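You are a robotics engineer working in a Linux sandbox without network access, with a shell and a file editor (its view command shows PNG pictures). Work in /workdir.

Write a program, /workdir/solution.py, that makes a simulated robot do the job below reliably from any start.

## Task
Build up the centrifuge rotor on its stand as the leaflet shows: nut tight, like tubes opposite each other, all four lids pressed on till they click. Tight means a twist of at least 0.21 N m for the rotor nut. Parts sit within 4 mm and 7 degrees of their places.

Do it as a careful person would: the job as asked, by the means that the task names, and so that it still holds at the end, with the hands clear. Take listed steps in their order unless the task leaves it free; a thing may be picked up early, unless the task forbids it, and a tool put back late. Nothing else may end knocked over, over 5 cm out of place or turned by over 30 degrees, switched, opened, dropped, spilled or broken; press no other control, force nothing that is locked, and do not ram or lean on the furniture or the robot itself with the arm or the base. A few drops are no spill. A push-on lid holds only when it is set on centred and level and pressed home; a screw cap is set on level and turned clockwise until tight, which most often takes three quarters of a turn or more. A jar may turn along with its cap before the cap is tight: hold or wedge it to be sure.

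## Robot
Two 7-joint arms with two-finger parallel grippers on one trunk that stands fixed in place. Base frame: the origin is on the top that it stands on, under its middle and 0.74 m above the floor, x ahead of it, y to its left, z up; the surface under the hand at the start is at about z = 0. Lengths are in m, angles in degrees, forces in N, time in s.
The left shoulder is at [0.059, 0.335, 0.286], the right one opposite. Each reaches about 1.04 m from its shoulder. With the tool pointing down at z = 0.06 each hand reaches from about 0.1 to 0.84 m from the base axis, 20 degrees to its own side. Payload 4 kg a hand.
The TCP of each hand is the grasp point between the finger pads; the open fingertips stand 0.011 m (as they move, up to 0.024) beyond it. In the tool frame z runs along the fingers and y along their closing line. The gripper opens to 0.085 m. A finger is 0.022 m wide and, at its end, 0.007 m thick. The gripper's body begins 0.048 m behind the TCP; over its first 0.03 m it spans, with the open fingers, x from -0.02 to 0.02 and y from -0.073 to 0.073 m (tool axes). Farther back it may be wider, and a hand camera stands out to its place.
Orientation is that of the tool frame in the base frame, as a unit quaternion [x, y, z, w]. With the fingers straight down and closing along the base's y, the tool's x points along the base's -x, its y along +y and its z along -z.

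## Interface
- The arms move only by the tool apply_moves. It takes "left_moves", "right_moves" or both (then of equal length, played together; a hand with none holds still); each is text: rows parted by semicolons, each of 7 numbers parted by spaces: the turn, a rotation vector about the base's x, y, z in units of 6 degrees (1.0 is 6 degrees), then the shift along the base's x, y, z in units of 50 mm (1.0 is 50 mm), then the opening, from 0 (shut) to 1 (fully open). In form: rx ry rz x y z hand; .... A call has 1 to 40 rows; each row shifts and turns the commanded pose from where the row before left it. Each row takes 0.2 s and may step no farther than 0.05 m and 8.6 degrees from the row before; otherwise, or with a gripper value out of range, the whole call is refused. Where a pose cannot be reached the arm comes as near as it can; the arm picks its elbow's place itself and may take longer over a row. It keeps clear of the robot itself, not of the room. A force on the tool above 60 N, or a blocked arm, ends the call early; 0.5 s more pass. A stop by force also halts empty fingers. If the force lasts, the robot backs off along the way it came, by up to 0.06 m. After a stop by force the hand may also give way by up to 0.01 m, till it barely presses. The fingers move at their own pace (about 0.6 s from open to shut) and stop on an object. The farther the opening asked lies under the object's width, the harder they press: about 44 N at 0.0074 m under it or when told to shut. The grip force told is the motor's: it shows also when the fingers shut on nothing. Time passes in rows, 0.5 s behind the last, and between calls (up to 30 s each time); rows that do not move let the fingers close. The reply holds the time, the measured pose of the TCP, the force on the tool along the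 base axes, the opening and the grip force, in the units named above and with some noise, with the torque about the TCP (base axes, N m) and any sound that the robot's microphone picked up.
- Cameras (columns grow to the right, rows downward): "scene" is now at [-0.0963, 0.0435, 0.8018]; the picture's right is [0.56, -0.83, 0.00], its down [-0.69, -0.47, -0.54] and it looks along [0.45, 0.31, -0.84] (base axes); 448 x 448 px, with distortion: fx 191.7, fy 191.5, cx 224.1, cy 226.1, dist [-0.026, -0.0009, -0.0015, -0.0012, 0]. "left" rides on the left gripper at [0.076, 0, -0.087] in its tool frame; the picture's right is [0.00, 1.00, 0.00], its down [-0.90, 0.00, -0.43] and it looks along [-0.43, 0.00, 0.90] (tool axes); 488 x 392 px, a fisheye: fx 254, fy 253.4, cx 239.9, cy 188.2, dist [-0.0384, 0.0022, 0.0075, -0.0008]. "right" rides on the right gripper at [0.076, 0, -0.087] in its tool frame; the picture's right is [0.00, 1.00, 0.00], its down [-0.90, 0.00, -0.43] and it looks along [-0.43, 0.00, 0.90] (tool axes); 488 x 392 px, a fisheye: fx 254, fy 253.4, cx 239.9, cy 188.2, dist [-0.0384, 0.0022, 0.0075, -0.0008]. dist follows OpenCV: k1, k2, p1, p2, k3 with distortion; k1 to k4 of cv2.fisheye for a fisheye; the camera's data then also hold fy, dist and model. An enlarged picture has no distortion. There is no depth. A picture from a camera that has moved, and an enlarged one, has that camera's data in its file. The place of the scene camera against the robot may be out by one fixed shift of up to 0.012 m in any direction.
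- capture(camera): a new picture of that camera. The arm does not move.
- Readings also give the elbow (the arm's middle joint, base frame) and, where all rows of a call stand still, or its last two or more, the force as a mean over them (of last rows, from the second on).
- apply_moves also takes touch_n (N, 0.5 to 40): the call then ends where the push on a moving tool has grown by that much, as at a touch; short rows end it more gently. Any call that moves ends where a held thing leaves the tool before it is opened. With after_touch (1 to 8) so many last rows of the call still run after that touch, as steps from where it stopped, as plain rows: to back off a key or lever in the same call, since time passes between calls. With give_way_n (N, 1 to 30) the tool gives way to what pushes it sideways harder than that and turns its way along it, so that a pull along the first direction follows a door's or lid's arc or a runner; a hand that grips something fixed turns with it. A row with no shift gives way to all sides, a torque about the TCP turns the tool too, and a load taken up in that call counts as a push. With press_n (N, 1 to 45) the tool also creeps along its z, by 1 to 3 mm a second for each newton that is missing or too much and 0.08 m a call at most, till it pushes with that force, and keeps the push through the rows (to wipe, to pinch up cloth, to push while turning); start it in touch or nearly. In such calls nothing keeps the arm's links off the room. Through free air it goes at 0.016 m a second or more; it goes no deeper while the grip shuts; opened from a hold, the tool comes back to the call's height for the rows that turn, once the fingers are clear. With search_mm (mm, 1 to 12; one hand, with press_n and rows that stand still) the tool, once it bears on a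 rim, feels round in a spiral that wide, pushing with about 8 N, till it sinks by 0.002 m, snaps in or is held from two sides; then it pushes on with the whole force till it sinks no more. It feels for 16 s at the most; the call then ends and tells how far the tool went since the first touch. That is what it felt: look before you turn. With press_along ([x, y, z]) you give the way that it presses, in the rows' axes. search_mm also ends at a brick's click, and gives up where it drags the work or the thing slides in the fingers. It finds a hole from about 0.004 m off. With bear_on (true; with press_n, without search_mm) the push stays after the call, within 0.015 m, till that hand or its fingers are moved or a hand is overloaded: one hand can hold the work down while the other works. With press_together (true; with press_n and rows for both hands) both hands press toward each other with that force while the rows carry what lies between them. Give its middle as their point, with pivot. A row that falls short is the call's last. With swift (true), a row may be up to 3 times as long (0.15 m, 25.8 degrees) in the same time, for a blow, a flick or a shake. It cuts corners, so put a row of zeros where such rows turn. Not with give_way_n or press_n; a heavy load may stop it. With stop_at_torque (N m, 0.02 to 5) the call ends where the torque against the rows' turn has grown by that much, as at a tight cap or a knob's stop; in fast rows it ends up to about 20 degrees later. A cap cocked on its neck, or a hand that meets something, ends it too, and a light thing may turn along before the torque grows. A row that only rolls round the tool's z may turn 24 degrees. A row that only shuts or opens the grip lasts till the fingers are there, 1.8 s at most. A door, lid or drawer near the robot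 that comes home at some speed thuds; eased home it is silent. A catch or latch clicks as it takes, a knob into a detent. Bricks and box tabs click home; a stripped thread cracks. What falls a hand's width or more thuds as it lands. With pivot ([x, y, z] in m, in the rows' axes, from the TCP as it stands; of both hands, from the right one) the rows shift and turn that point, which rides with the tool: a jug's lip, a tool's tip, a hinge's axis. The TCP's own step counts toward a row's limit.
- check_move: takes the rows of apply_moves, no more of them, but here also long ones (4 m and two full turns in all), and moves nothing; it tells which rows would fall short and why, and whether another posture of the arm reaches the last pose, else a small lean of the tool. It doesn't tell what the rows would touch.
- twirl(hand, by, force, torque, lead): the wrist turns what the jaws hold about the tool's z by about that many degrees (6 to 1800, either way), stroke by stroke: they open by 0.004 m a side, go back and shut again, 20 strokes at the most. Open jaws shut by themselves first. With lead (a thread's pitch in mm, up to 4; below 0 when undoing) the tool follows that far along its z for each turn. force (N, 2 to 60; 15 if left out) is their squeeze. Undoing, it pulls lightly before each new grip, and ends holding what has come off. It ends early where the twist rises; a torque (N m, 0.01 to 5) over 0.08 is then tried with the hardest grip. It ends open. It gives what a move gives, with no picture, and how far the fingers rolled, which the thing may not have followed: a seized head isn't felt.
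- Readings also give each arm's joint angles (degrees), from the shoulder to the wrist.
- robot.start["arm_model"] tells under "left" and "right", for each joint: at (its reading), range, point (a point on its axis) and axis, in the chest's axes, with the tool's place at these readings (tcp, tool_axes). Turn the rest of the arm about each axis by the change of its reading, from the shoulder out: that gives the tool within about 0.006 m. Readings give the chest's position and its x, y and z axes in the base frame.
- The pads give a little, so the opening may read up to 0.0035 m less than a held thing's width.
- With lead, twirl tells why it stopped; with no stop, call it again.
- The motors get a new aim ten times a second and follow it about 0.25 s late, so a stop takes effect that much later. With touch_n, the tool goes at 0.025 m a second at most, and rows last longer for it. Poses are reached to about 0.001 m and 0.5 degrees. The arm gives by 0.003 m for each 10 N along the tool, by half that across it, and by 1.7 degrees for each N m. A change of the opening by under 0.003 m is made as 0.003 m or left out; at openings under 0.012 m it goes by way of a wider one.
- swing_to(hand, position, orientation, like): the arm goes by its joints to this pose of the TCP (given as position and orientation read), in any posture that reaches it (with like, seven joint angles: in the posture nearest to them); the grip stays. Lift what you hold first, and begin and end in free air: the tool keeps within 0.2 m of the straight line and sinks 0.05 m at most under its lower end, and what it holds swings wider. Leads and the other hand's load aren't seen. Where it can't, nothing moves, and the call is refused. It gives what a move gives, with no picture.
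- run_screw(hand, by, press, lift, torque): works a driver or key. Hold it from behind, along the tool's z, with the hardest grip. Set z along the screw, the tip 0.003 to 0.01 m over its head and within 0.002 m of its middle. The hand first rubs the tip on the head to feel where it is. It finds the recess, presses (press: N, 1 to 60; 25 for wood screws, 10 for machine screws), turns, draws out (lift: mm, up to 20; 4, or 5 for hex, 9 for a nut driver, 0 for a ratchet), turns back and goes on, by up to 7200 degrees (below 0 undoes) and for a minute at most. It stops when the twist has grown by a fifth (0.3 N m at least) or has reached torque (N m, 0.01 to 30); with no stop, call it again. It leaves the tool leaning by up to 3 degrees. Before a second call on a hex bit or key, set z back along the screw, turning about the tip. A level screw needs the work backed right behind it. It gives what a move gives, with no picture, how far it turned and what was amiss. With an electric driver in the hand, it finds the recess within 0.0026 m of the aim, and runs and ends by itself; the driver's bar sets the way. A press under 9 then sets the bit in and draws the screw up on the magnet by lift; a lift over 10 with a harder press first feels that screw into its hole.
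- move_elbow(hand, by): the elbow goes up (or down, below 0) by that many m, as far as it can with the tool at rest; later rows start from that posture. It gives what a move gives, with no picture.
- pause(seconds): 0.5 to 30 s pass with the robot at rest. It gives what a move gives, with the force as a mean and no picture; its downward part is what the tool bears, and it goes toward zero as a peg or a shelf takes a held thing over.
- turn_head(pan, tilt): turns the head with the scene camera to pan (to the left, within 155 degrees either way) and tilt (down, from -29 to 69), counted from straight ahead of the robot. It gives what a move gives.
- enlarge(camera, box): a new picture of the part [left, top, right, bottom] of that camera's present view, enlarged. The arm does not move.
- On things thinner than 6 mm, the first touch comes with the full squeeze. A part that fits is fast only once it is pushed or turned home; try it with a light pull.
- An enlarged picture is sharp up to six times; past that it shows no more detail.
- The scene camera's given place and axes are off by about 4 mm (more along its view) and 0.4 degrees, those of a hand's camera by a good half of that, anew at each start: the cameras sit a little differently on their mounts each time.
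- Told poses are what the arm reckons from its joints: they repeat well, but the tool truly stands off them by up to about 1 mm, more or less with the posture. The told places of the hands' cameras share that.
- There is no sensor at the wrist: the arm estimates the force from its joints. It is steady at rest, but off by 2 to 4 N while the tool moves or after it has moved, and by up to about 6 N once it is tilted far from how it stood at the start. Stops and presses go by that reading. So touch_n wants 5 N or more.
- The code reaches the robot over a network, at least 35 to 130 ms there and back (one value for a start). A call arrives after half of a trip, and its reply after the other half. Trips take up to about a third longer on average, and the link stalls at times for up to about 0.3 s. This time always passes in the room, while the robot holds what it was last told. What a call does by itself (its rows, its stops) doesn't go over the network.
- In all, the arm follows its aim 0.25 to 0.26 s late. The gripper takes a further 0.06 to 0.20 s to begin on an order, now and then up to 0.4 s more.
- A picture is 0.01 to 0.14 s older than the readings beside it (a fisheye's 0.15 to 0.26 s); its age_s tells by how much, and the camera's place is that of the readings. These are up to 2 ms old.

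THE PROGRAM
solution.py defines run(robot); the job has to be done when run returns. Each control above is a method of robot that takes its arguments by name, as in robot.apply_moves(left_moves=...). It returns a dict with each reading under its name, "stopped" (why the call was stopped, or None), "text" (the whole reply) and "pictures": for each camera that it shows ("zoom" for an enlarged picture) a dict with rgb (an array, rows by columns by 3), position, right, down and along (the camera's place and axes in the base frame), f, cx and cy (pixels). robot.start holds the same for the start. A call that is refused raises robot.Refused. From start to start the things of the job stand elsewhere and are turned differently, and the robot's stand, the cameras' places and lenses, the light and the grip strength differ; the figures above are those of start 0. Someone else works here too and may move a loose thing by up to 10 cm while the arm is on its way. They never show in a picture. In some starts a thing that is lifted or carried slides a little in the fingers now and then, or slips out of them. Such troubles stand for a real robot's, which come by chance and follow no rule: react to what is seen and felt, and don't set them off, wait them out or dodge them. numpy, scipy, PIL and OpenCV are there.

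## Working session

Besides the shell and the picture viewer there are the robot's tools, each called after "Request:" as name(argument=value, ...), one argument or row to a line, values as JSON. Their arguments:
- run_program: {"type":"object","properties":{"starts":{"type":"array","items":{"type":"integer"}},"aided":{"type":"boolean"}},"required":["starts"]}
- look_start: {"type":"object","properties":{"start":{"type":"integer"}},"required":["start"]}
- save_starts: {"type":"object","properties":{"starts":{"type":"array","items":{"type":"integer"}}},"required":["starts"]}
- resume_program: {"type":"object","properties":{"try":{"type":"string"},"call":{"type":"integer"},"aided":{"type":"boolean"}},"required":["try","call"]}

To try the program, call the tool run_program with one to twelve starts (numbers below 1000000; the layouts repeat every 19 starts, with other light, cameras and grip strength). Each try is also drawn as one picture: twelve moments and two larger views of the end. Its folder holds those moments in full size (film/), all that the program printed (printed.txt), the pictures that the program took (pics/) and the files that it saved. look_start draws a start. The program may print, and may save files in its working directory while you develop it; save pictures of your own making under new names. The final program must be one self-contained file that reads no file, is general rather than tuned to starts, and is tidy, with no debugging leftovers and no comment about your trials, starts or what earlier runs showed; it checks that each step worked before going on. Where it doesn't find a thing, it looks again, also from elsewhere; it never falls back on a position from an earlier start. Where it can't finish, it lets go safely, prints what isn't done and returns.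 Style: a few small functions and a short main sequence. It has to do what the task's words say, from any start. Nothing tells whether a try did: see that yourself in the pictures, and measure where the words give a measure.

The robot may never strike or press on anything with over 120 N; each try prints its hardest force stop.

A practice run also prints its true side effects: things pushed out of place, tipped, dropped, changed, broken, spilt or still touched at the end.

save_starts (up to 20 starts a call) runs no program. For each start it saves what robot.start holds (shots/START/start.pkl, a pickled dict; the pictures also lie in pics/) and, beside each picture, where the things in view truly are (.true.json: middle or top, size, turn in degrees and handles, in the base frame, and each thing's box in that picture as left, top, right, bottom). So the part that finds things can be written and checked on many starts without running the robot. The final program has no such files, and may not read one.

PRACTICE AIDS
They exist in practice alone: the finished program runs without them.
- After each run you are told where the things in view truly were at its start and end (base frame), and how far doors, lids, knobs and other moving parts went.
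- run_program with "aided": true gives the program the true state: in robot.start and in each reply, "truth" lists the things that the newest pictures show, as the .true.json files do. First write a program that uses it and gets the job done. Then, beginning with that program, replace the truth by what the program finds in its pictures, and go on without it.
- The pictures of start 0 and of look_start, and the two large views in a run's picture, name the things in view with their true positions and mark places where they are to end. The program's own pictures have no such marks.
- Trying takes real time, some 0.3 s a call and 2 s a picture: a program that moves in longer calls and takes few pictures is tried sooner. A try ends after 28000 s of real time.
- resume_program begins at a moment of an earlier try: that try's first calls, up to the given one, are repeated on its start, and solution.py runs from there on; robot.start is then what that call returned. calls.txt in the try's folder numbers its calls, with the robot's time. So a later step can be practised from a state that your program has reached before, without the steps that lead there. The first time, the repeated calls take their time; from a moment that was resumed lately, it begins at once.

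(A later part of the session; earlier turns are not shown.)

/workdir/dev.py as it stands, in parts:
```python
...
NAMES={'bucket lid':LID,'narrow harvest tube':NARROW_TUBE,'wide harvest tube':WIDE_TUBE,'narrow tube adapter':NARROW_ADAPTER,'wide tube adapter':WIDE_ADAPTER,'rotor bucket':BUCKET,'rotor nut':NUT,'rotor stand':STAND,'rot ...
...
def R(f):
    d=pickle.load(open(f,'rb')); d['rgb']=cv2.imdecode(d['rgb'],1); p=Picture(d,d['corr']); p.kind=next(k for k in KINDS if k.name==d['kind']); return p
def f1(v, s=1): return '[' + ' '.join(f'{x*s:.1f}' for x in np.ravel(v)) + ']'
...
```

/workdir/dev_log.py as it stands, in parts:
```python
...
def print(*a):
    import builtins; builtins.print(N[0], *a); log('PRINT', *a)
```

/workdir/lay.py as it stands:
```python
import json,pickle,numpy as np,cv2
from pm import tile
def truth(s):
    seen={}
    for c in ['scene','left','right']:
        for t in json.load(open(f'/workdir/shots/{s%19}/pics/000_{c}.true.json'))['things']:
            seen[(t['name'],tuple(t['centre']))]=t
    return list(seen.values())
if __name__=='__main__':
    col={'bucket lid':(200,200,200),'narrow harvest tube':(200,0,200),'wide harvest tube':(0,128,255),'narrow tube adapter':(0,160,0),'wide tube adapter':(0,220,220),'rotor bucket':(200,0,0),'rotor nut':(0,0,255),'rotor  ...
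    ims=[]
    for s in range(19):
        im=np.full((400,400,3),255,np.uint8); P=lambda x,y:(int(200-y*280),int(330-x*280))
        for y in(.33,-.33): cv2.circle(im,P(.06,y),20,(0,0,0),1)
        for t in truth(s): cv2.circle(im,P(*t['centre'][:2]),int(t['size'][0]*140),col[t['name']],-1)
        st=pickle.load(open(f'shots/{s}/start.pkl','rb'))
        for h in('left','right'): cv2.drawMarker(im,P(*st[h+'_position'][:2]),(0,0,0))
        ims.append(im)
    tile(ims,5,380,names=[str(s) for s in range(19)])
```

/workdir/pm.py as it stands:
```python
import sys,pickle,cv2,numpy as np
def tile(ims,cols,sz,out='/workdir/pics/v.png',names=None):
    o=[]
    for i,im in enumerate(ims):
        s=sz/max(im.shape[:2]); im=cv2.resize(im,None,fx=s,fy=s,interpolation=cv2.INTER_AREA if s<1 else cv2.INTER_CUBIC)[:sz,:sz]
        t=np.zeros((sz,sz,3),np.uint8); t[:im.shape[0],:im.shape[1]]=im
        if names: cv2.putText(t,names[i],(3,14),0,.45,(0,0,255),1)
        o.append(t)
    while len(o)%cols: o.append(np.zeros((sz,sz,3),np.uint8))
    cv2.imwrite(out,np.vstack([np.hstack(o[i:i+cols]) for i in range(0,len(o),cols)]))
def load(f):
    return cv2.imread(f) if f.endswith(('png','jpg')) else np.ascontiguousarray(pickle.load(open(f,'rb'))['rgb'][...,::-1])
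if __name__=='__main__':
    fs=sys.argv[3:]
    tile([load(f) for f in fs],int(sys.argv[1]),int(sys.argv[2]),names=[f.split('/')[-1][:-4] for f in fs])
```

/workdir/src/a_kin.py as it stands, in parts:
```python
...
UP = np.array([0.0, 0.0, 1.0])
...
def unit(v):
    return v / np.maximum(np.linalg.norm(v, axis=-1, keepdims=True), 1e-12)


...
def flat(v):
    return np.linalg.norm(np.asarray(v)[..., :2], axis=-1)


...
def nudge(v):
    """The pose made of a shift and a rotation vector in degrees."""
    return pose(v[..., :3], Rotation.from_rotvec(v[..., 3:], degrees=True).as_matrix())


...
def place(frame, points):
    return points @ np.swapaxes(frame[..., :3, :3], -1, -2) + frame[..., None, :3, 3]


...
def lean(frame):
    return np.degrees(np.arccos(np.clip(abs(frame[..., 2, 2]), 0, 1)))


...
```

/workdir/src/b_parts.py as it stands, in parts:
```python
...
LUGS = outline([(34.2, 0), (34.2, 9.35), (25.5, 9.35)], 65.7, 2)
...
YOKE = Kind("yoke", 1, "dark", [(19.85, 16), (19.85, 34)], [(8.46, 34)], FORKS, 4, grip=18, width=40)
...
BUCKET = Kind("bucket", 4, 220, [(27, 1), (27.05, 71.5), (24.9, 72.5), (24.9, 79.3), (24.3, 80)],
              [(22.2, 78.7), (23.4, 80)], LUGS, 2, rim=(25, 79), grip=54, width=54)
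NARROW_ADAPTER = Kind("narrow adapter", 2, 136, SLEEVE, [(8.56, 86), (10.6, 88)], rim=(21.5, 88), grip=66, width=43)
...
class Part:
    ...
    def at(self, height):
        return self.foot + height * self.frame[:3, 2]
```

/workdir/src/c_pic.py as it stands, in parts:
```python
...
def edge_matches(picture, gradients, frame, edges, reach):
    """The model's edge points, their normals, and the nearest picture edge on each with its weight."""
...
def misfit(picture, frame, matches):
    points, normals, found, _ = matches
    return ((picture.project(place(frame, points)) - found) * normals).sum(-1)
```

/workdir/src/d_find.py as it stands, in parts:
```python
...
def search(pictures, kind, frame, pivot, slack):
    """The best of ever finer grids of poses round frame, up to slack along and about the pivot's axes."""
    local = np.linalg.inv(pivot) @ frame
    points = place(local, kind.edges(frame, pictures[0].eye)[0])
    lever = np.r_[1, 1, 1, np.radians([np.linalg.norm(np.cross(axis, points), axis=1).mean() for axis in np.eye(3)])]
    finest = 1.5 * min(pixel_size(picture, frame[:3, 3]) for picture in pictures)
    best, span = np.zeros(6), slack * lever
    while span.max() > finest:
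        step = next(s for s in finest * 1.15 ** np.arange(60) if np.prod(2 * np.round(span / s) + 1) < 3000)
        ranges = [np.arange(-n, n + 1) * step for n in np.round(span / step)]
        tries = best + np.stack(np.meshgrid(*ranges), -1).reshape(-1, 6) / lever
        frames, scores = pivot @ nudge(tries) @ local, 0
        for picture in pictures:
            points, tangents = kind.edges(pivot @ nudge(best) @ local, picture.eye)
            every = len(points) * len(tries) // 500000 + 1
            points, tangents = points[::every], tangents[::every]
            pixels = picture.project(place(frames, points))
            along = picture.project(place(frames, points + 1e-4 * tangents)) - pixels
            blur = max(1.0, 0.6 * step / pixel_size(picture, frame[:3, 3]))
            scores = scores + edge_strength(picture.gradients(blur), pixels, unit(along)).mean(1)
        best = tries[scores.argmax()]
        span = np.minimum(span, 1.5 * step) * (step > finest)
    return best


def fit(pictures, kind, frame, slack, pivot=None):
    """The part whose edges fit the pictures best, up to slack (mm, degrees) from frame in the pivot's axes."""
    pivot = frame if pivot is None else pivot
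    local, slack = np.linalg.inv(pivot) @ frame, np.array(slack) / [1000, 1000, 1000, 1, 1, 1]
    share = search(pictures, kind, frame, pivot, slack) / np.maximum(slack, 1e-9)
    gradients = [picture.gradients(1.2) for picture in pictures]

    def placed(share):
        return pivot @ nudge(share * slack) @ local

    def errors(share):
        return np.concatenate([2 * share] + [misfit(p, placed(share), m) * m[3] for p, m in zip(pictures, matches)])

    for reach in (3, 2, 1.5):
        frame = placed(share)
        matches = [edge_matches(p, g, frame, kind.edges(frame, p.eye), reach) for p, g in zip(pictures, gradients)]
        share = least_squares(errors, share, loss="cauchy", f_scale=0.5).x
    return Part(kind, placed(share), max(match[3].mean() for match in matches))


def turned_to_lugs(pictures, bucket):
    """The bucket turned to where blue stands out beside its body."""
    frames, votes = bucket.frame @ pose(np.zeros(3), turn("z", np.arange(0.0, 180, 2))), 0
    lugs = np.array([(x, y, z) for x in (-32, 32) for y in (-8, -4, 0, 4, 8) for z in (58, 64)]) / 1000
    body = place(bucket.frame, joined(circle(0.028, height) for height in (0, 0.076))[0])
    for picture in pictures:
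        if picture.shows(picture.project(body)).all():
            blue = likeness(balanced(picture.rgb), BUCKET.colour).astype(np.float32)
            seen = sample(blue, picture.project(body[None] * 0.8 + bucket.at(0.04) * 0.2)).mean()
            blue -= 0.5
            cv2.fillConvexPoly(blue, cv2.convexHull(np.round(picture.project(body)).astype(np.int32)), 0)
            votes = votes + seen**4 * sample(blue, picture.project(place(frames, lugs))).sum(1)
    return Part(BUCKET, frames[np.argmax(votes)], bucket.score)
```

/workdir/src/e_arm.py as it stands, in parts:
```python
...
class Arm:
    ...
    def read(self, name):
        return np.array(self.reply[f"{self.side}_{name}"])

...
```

```bash
cd /workdir && python - <<'E'
s=open('src/b_parts.py').read()
s=s.replace("[(22.2, 78.7), (23.4, 80)], LUGS","[(22.2, 4), (22.2, 78.7), (23.4, 80)], LUGS")
open('src/b_parts.py','w').write(s)
s=open('src/d_find.py').read()
a=s.index("def fit(pictures"); b=s.index("def turned_to_lugs")
s=s[:a]+'''def fit(pictures, kind, frame, slack, pivot=None):
    """The part whose edges fit the pictures best, up to slack (mm, degrees) from frame in the pivot's axes."""
    pivot = frame if pivot is None else pivot
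    local, slack = np.linalg.inv(pivot) @ frame, np.array(slack) / [1000, 1000, 1000, 1, 1, 1]
    gradients = [picture.gradients(1.2) for picture in pictures]

    def placed(share):
        return pivot @ nudge(share * slack) @ local

    def errors(share, matches):
        return np.concatenate([2 * share] + [misfit(p, placed(share), m) * m[3] for p, m in zip(pictures, matches)])

    def refined(offset):
        share = offset / np.maximum(slack, 1e-9) * (slack > 0)
        edges = [kind.edges(placed(share), picture.eye) for picture in pictures]
        for reach in (3, 2, 1.5):
            matches = [edge_matches(p, g, placed(share), e, reach) for p, g, e in zip(pictures, gradients, edges)]
            share = least_squares(errors, share, loss="cauchy", f_scale=0.5, xtol=1e-3, args=[matches]).x
        return Part(kind, placed(share), np.mean([match[3].mean() for match in matches]))

    found = search(pictures, kind, frame, pivot, slack)
    sight = np.r_[unit(place(frame, kind.height * UP[None])[0] - pictures[0].eye) @ pivot[:3, :3], 0, 0, 0]
    depths = np.arange(-0.006, 0.007, 0.003) if slack[2] else [0]
    return max(map(refined, [0 * found] + [found + depth * sight for depth in depths]), key=lambda part: part.score)


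'''+s[b:]
open('src/d_find.py','w').write(s)
E
cat > t8.py <<'E'
from dev import *
rng=np.random.default_rng(0)
def tr(p,part):
    c=part.at(p.kind.height/2)
    t=[t for t in p.data['truth'] if NAMES[t['name']] is p.kind and np.linalg.norm(t['centre']-c)<.03]
    return f1(t[0]['centre']-c,1e3)+f" tilt {t[0]['tilt']} vs {lean(part.frame):.1f}" if t else f'lean {lean(part.frame):.1f}'
for f in sorted(glob.glob('runs/01[13]_start*/f*.pkl')):
    p=R(f); d=p.data
    if d['pivot'] is None or p.kind is YOKE: continue
    tw=4*bool(p.kind.fold); t0=time.time()
    a=fit([p],p.kind,d['frame'],[1,.6,1,0,1,tw],d['pivot'])
    b=fit([p],p.kind,d['frame'],[10,.6,16,0,15,tw],d['pivot'])
    out=[]
    for k in range(3):
        v=np.r_[rng.uniform(-4,4)/1e3,0,rng.uniform(0,10)/1e3,0,rng.uniform(-8,8),0]
        pv=d['pivot']@nudge(v); c=fit([p],p.kind,pv@np.linalg.inv(d['pivot'])@d['frame'],[10,.6,16,0,15,tw],pv)
        out.append(f"{c.score:.2f} {flat(c.foot-b.foot)*1e3:.1f} {(c.foot-b.foot)[2]*1e3:.1f}")
    print(f[9:-4],p.kind.name,f"p{np.degrees(np.arcsin(d['tool'][2,0])):.0f} H0 {a.score:.2f}",tr(p,a),f"H1 {b.score:.2f}",tr(p,b),out,f'{(time.time()-t0)/5:.1f}s')
E
python t8.py
```

```text
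start0/f0077 nut p5 H0 0.47 [-0.6 0.7 -1.0] tilt 0 vs 0.2 H1 0.47 [-0.5 0.6 -0.9] tilt 0 vs 0.2 ['0.47 0.1 0.2', '0.47 0.1 0.1', '0.47 0.1 0.0'] 0.3s
start0/f0110 bucket p15 H0 0.51 [-0.3 0.1 -0.4] tilt 0 vs 0.1 H1 0.50 [-0.3 0.1 -0.4] tilt 0 vs 0.2 ['0.50 0.0 0.0', '0.50 0.0 -0.0', '0.50 0.0 0.0'] 0.5s
start0/f0131 bucket p15 H0 0.54 [-0.0 0.6 0.1] tilt 0 vs 0.4 H1 0.54 [-0.0 0.6 0.1] tilt 0 vs 0.4 ['0.53 0.0 0.0', '0.54 0.0 0.0', '0.54 0.0 0.0'] 0.4s
start0/f0152 bucket p20 H0 0.55 [-0.6 0.1 -0.2] tilt 0 vs 0.2 H1 0.55 [-0.6 0.1 -0.2] tilt 0 vs 0.2 ['0.55 0.0 -0.0', '0.55 0.0 0.0', '0.55 0.0 0.0'] 0.4s
start0/f0173 bucket p15 H0 0.51 [-0.3 0.5 0.2] tilt 0 vs 0.1 H1 0.51 [-0.3 0.5 0.2] tilt 0 vs 0.1 ['0.51 0.1 -0.0', '0.51 0.0 -0.0', '0.37 12.1 0.2'] 0.4s
start0/f0194 narrow adapter p10 H0 0.48 [-0.2 0.4 -0.1] tilt 0 vs 0.2 H1 0.48 [-0.3 0.4 -0.1] tilt 0 vs 0.2 ['0.48 0.0 -0.0', '0.48 0.0 0.0', '0.48 0.0 0.0'] 0.2s
start0/f0215 narrow adapter p50 H0 0.68 [-0.2 0.4 -0.4] tilt 0 vs 0.2 H1 0.68 [-0.3 0.3 -0.4] tilt 0 vs 0.2 ['0.67 0.2 0.1', '0.69 0.0 0.0', '0.68 0.1 0.0'] 0.3s
start0/f0236 wide adapter p-0 H0 0.51 [-0.5 0.0 0.0] tilt 0 vs 0.3 H1 0.51 [-0.5 0.0 0.0] tilt 0 vs 0.4 ['0.51 0.0 0.0', '0.51 0.0 0.0', '0.51 0.0 0.0'] 0.3s
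start0/f0257 wide adapter p10 H0 0.55 [-0.4 0.3 -0.6] tilt 0 vs 0.3 H1 0.55 [-0.4 0.3 -0.6] tilt 0 vs 0.3 ['0.55 0.0 -0.0', '0.55 0.0 0.0', '0.55 0.0 -0.0'] 0.3s
start0/f0278 narrow tube p0 H0 0.43 [-0.9 0.3 -0.9] tilt 0 vs 0.6 H1 0.43 [-1.0 0.4 -1.0] tilt 0 vs 0.6 ['0.43 0.1 -0.0', '0.43 0.0 -0.0', '0.43 0.1 -0.0'] 0.2s
start0/f0299 narrow tube p-0 H0 0.37 [-0.5 0.7 -0.4] tilt 1 vs 0.6 H1 0.37 [-0.7 0.4 -0.4] tilt 1 vs 0.7 ['0.38 0.0 -0.1', '0.37 0.1 0.0', '0.37 0.0 -0.1'] 0.2s
start0/f0320 wide tube p0 H0 0.46 [0.3 -0.0 0.5] tilt 0 vs 0.1 H1 0.46 [0.3 -0.0 0.5] tilt 0 vs 0.1 ['0.46 0.0 0.0', '0.46 0.0 0.0', '0.46 0.0 0.0'] 0.2s
start0/f0341 wide tube p10 H0 0.50 [-0.7 0.4 -0.5] tilt 0 vs 0.2 H1 0.50 [-0.7 0.4 -0.5] tilt 0 vs 0.2 ['0.50 0.0 0.0', '0.50 0.0 0.0', '0.50 0.0 0.0'] 0.2s
start0/f0362 lid p-0 H0 0.51 [-0.5 0.8 -0.0] tilt 0 vs 0.3 H1 0.51 [-0.5 0.8 -0.0] tilt 0 vs 0.3 ['0.51 0.0 0.0', '0.51 0.0 0.0', '0.51 0.0 -0.0'] 0.2s
start39/f0119 nut p-0 H0 0.47 [1.2 -0.4 0.7] tilt 0 vs 0.2 H1 0.47 [1.1 -0.4 0.6] tilt 0 vs 0.3 ['0.47 0.1 -0.1', '0.47 0.1 -0.1', '0.47 0.1 -0.1'] 0.3s
start44/f0083 nut p15 H0 0.44 [0.4 1.2 -0.3] tilt 0 vs 0.8 H1 0.44 [0.4 1.1 -0.2] tilt 0 vs 0.8 ['0.44 0.1 0.2', '0.44 0.1 0.2', '0.44 0.1 0.2'] 0.2s
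start44/f0122 bucket p15 H0 0.45 [0.0 0.8 0.5] tilt 0 vs 0.2 H1 0.45 [0.0 0.9 0.5] tilt 0 vs 0.2 ['0.39 0.5 -5.9', '0.45 0.0 0.0', '0.45 0.1 0.1'] 0.3s
start44/f0147 bucket p15 H0 0.46 [-0.2 0.5 1.0] tilt 0 vs 0.2 H1 0.46 [-0.2 0.5 1.0] tilt 0 vs 0.2 ['0.46 0.0 0.1', '0.46 0.0 0.1', '0.46 0.0 0.0'] 0.3s
start44/f0172 bucket p10 H0 0.46 [0.6 0.5 0.5] tilt 0 vs 0.4 H1 0.46 [0.7 0.5 0.7] tilt 0 vs 0.3 ['0.46 0.0 0.0', '0.46 0.1 0.1', '0.46 0.1 0.1'] 0.4s
start44/f0197 bucket p31 H0 0.35 [-0.1 0.8 1.9] tilt 1 vs 2.2 H1 0.50 [-0.1 -0.2 1.4] tilt 1 vs 0.8 ['0.50 0.1 -0.1', '0.50 0.0 -0.1', '0.50 0.0 -0.1'] 0.4s
start45/f0083 nut p20 H0 0.48 [0.4 -0.2 0.2] tilt 0 vs 0.5 H1 0.48 [0.4 -0.2 0.3] tilt 0 vs 0.5 ['0.48 0.0 -0.0', '0.48 0.0 -0.0', '0.48 0.0 -0.0'] 0.3s
start45/f0122 bucket p15 H0 0.47 [0.6 -0.0 0.3] tilt 0 vs 0.4 H1 0.46 [0.5 -0.0 0.3] tilt 0 vs 0.4 ['0.47 0.0 -0.1', '0.46 0.1 -0.1', '0.47 0.0 -0.1'] 0.3s
start45/f0147 bucket p20 H0 0.52 [0.2 -0.4 0.3] tilt 0 vs 0.1 H1 0.52 [0.2 -0.4 0.3] tilt 0 vs 0.1 ['0.52 0.0 -0.0', '0.52 0.0 -0.0', '0.52 0.1 -0.0'] 0.4s
start45/f0172 bucket p15 H0 0.44 [1.2 -0.7 0.3] tilt 0 vs 0.4 H1 0.44 [1.2 -0.7 0.3] tilt 0 vs 0.5 ['0.45 0.0 0.0', '0.44 0.1 0.2', '0.44 0.0 0.0'] 0.3s
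start45/f0270 bucket p30 H0 0.52 [0.9 0.3 0.6] tilt 0 vs 0.2 H1 0.52 [0.9 0.2 0.7] tilt 0 vs 0.2 ['0.52 0.0 -0.0', '0.52 0.0 0.1', '0.52 0.0 -0.0'] 0.4s
start45/f0278 bucket p30 H0 0.53 [0.2 -0.5 0.5] tilt 0 vs 0.2 H1 0.53 [0.2 -0.5 0.4] tilt 0 vs 0.2 ['0.51 0.0 -0.2', '0.41 18.7 -4.7', '0.53 0.0 -0.1'] 0.4s
start45/f0374 bucket p20 H0 0.51 [0.2 -0.3 1.0] tilt 0 vs 0.2 H1 0.51 [0.2 -0.3 0.9] tilt 0 vs 0.1 ['0.51 0.1 -0.2', '0.51 0.1 0.0', '0.51 0.0 -0.1'] 0.4s
start45/f0382 bucket p20 H0 0.52 [0.7 -0.7 0.8] tilt 1 vs 0.5 H1 0.52 [0.7 -0.7 0.8] tilt 1 vs 0.5 ['0.52 0.1 -0.0', '0.52 0.0 0.0', '0.52 0.0 -0.0'] 0.4s
```

```bash
cd /workdir && cat > t9.py <<'E'
from dev import *
src=open('src/d_find.py').read()
recs=[]
for f in sorted(glob.glob('runs/01[13]_start*/f*.pkl')):
    p=R(f)
    if p.data['pivot'] is not None and p.kind is not YOKE: recs.append(p)
for name,a,b in [('base','',''),('b12000','< 3000','< 12000'),('span2.5','1.5 * step) *','2.5 * step) *')]:
    exec(src.replace(a,b) if a else src)
    rng=np.random.default_rng(0); bad=[];n=0;t0=time.time()
    for p in recs:
        d=p.data; tw=4*bool(p.kind.fold); S=[10,.6,16,0,15,tw]
        ref=fit([p],p.kind,d['frame'],S,d['pivot'])
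        for k in range(8 if p.kind is BUCKET else 3):
            v=np.r_[rng.uniform(-5,5)/1e3,0,rng.uniform(0,12)/1e3,0,rng.uniform(-10,10),0]
            pv=d['pivot']@nudge(v); c=fit([p],p.kind,pv@np.linalg.inv(d['pivot'])@d['frame'],S,pv); n+=1
            if np.linalg.norm(c.foot-ref.foot)>.001: bad.append(f"{p.kind.name[:3]} {c.score-ref.score:.2f} {flat(c.foot-ref.foot)*1e3:.1f} {(c.foot-ref.foot)[2]*1e3:.1f}")
    print(name,len(bad),n,f'{(time.time()-t0)/n:.2f}s',bad)
E
python t9.py
```

```text
Still running in the background as job /tmp/bash_jobs.1000/8baa00b1325a (pid 2854).
```

```bash
cd /workdir; cat /tmp/bash_jobs.1000/8baa00b1325a/stdout /tmp/bash_jobs.1000/8baa00b1325a/stderr; cat /tmp/bash_jobs.1000/8baa00b1325a/rc; ps aux | grep t9.py | head -3
```

```text
agent     2882  0.0  0.0   4320  2576 ?        S    00:57   0:00 grep t9.pycat: /tmp/bash_jobs.1000/8baa00b1325a/rc: No such file or directory
```

```bash
cd /workdir && kill -- -$(cat /tmp/bash_jobs.1000/8baa00b1325a/pid); sed -i 's/span = np.minimum(span, 1.5 \* step) \* (step > finest)/span = np.minimum(span, min(1.5 * step, 0.7 * span.max())) * (step > finest)/' src/d_find.py && grep -n "span = np.min" src/d_find.py && sed -i "s/('span2.5','1.5 \* step) \*','2.5 \* step) \*')/('span2.5','min(1.5 * step','min(2.5 * step')/" t9.py && timeout 500 python -u t9.py
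```

```text
97:        span = np.minimum(span, min(1.5 * step, 0.7 * span.max())) * (step > finest)
base 10 159 0.41s ['buc -0.12 9.6 -0.7', 'nar -0.13 16.1 2.9', 'buc -0.08 0.4 -5.8', 'buc -0.06 0.5 -5.7', 'buc -0.07 5.8 -0.9', 'buc -0.09 0.8 -8.2', 'buc -0.06 0.4 -5.6', 'buc -0.07 0.3 -4.9', 'buc -0.06 0.2 -5.7', 'buc -0.10 0.4 -1.7']
b12000 11 159 0.36s ['buc -0.09 6.1 -0.3', 'buc -0.14 14.3 0.3', 'buc -0.10 7.8 -0.5', 'buc -0.16 2.1 -6.2', 'buc -0.12 9.7 -0.6', 'buc -0.10 9.0 -0.8', 'buc -0.07 8.6 0.3', 'buc -0.09 0.6 -6.9', 'buc -0.08 0.8 -7.5', 'buc -0.07 8.3 0.3', 'buc -0.10 0.5 -3.1']
span2.5 0 159 0.60s []
```

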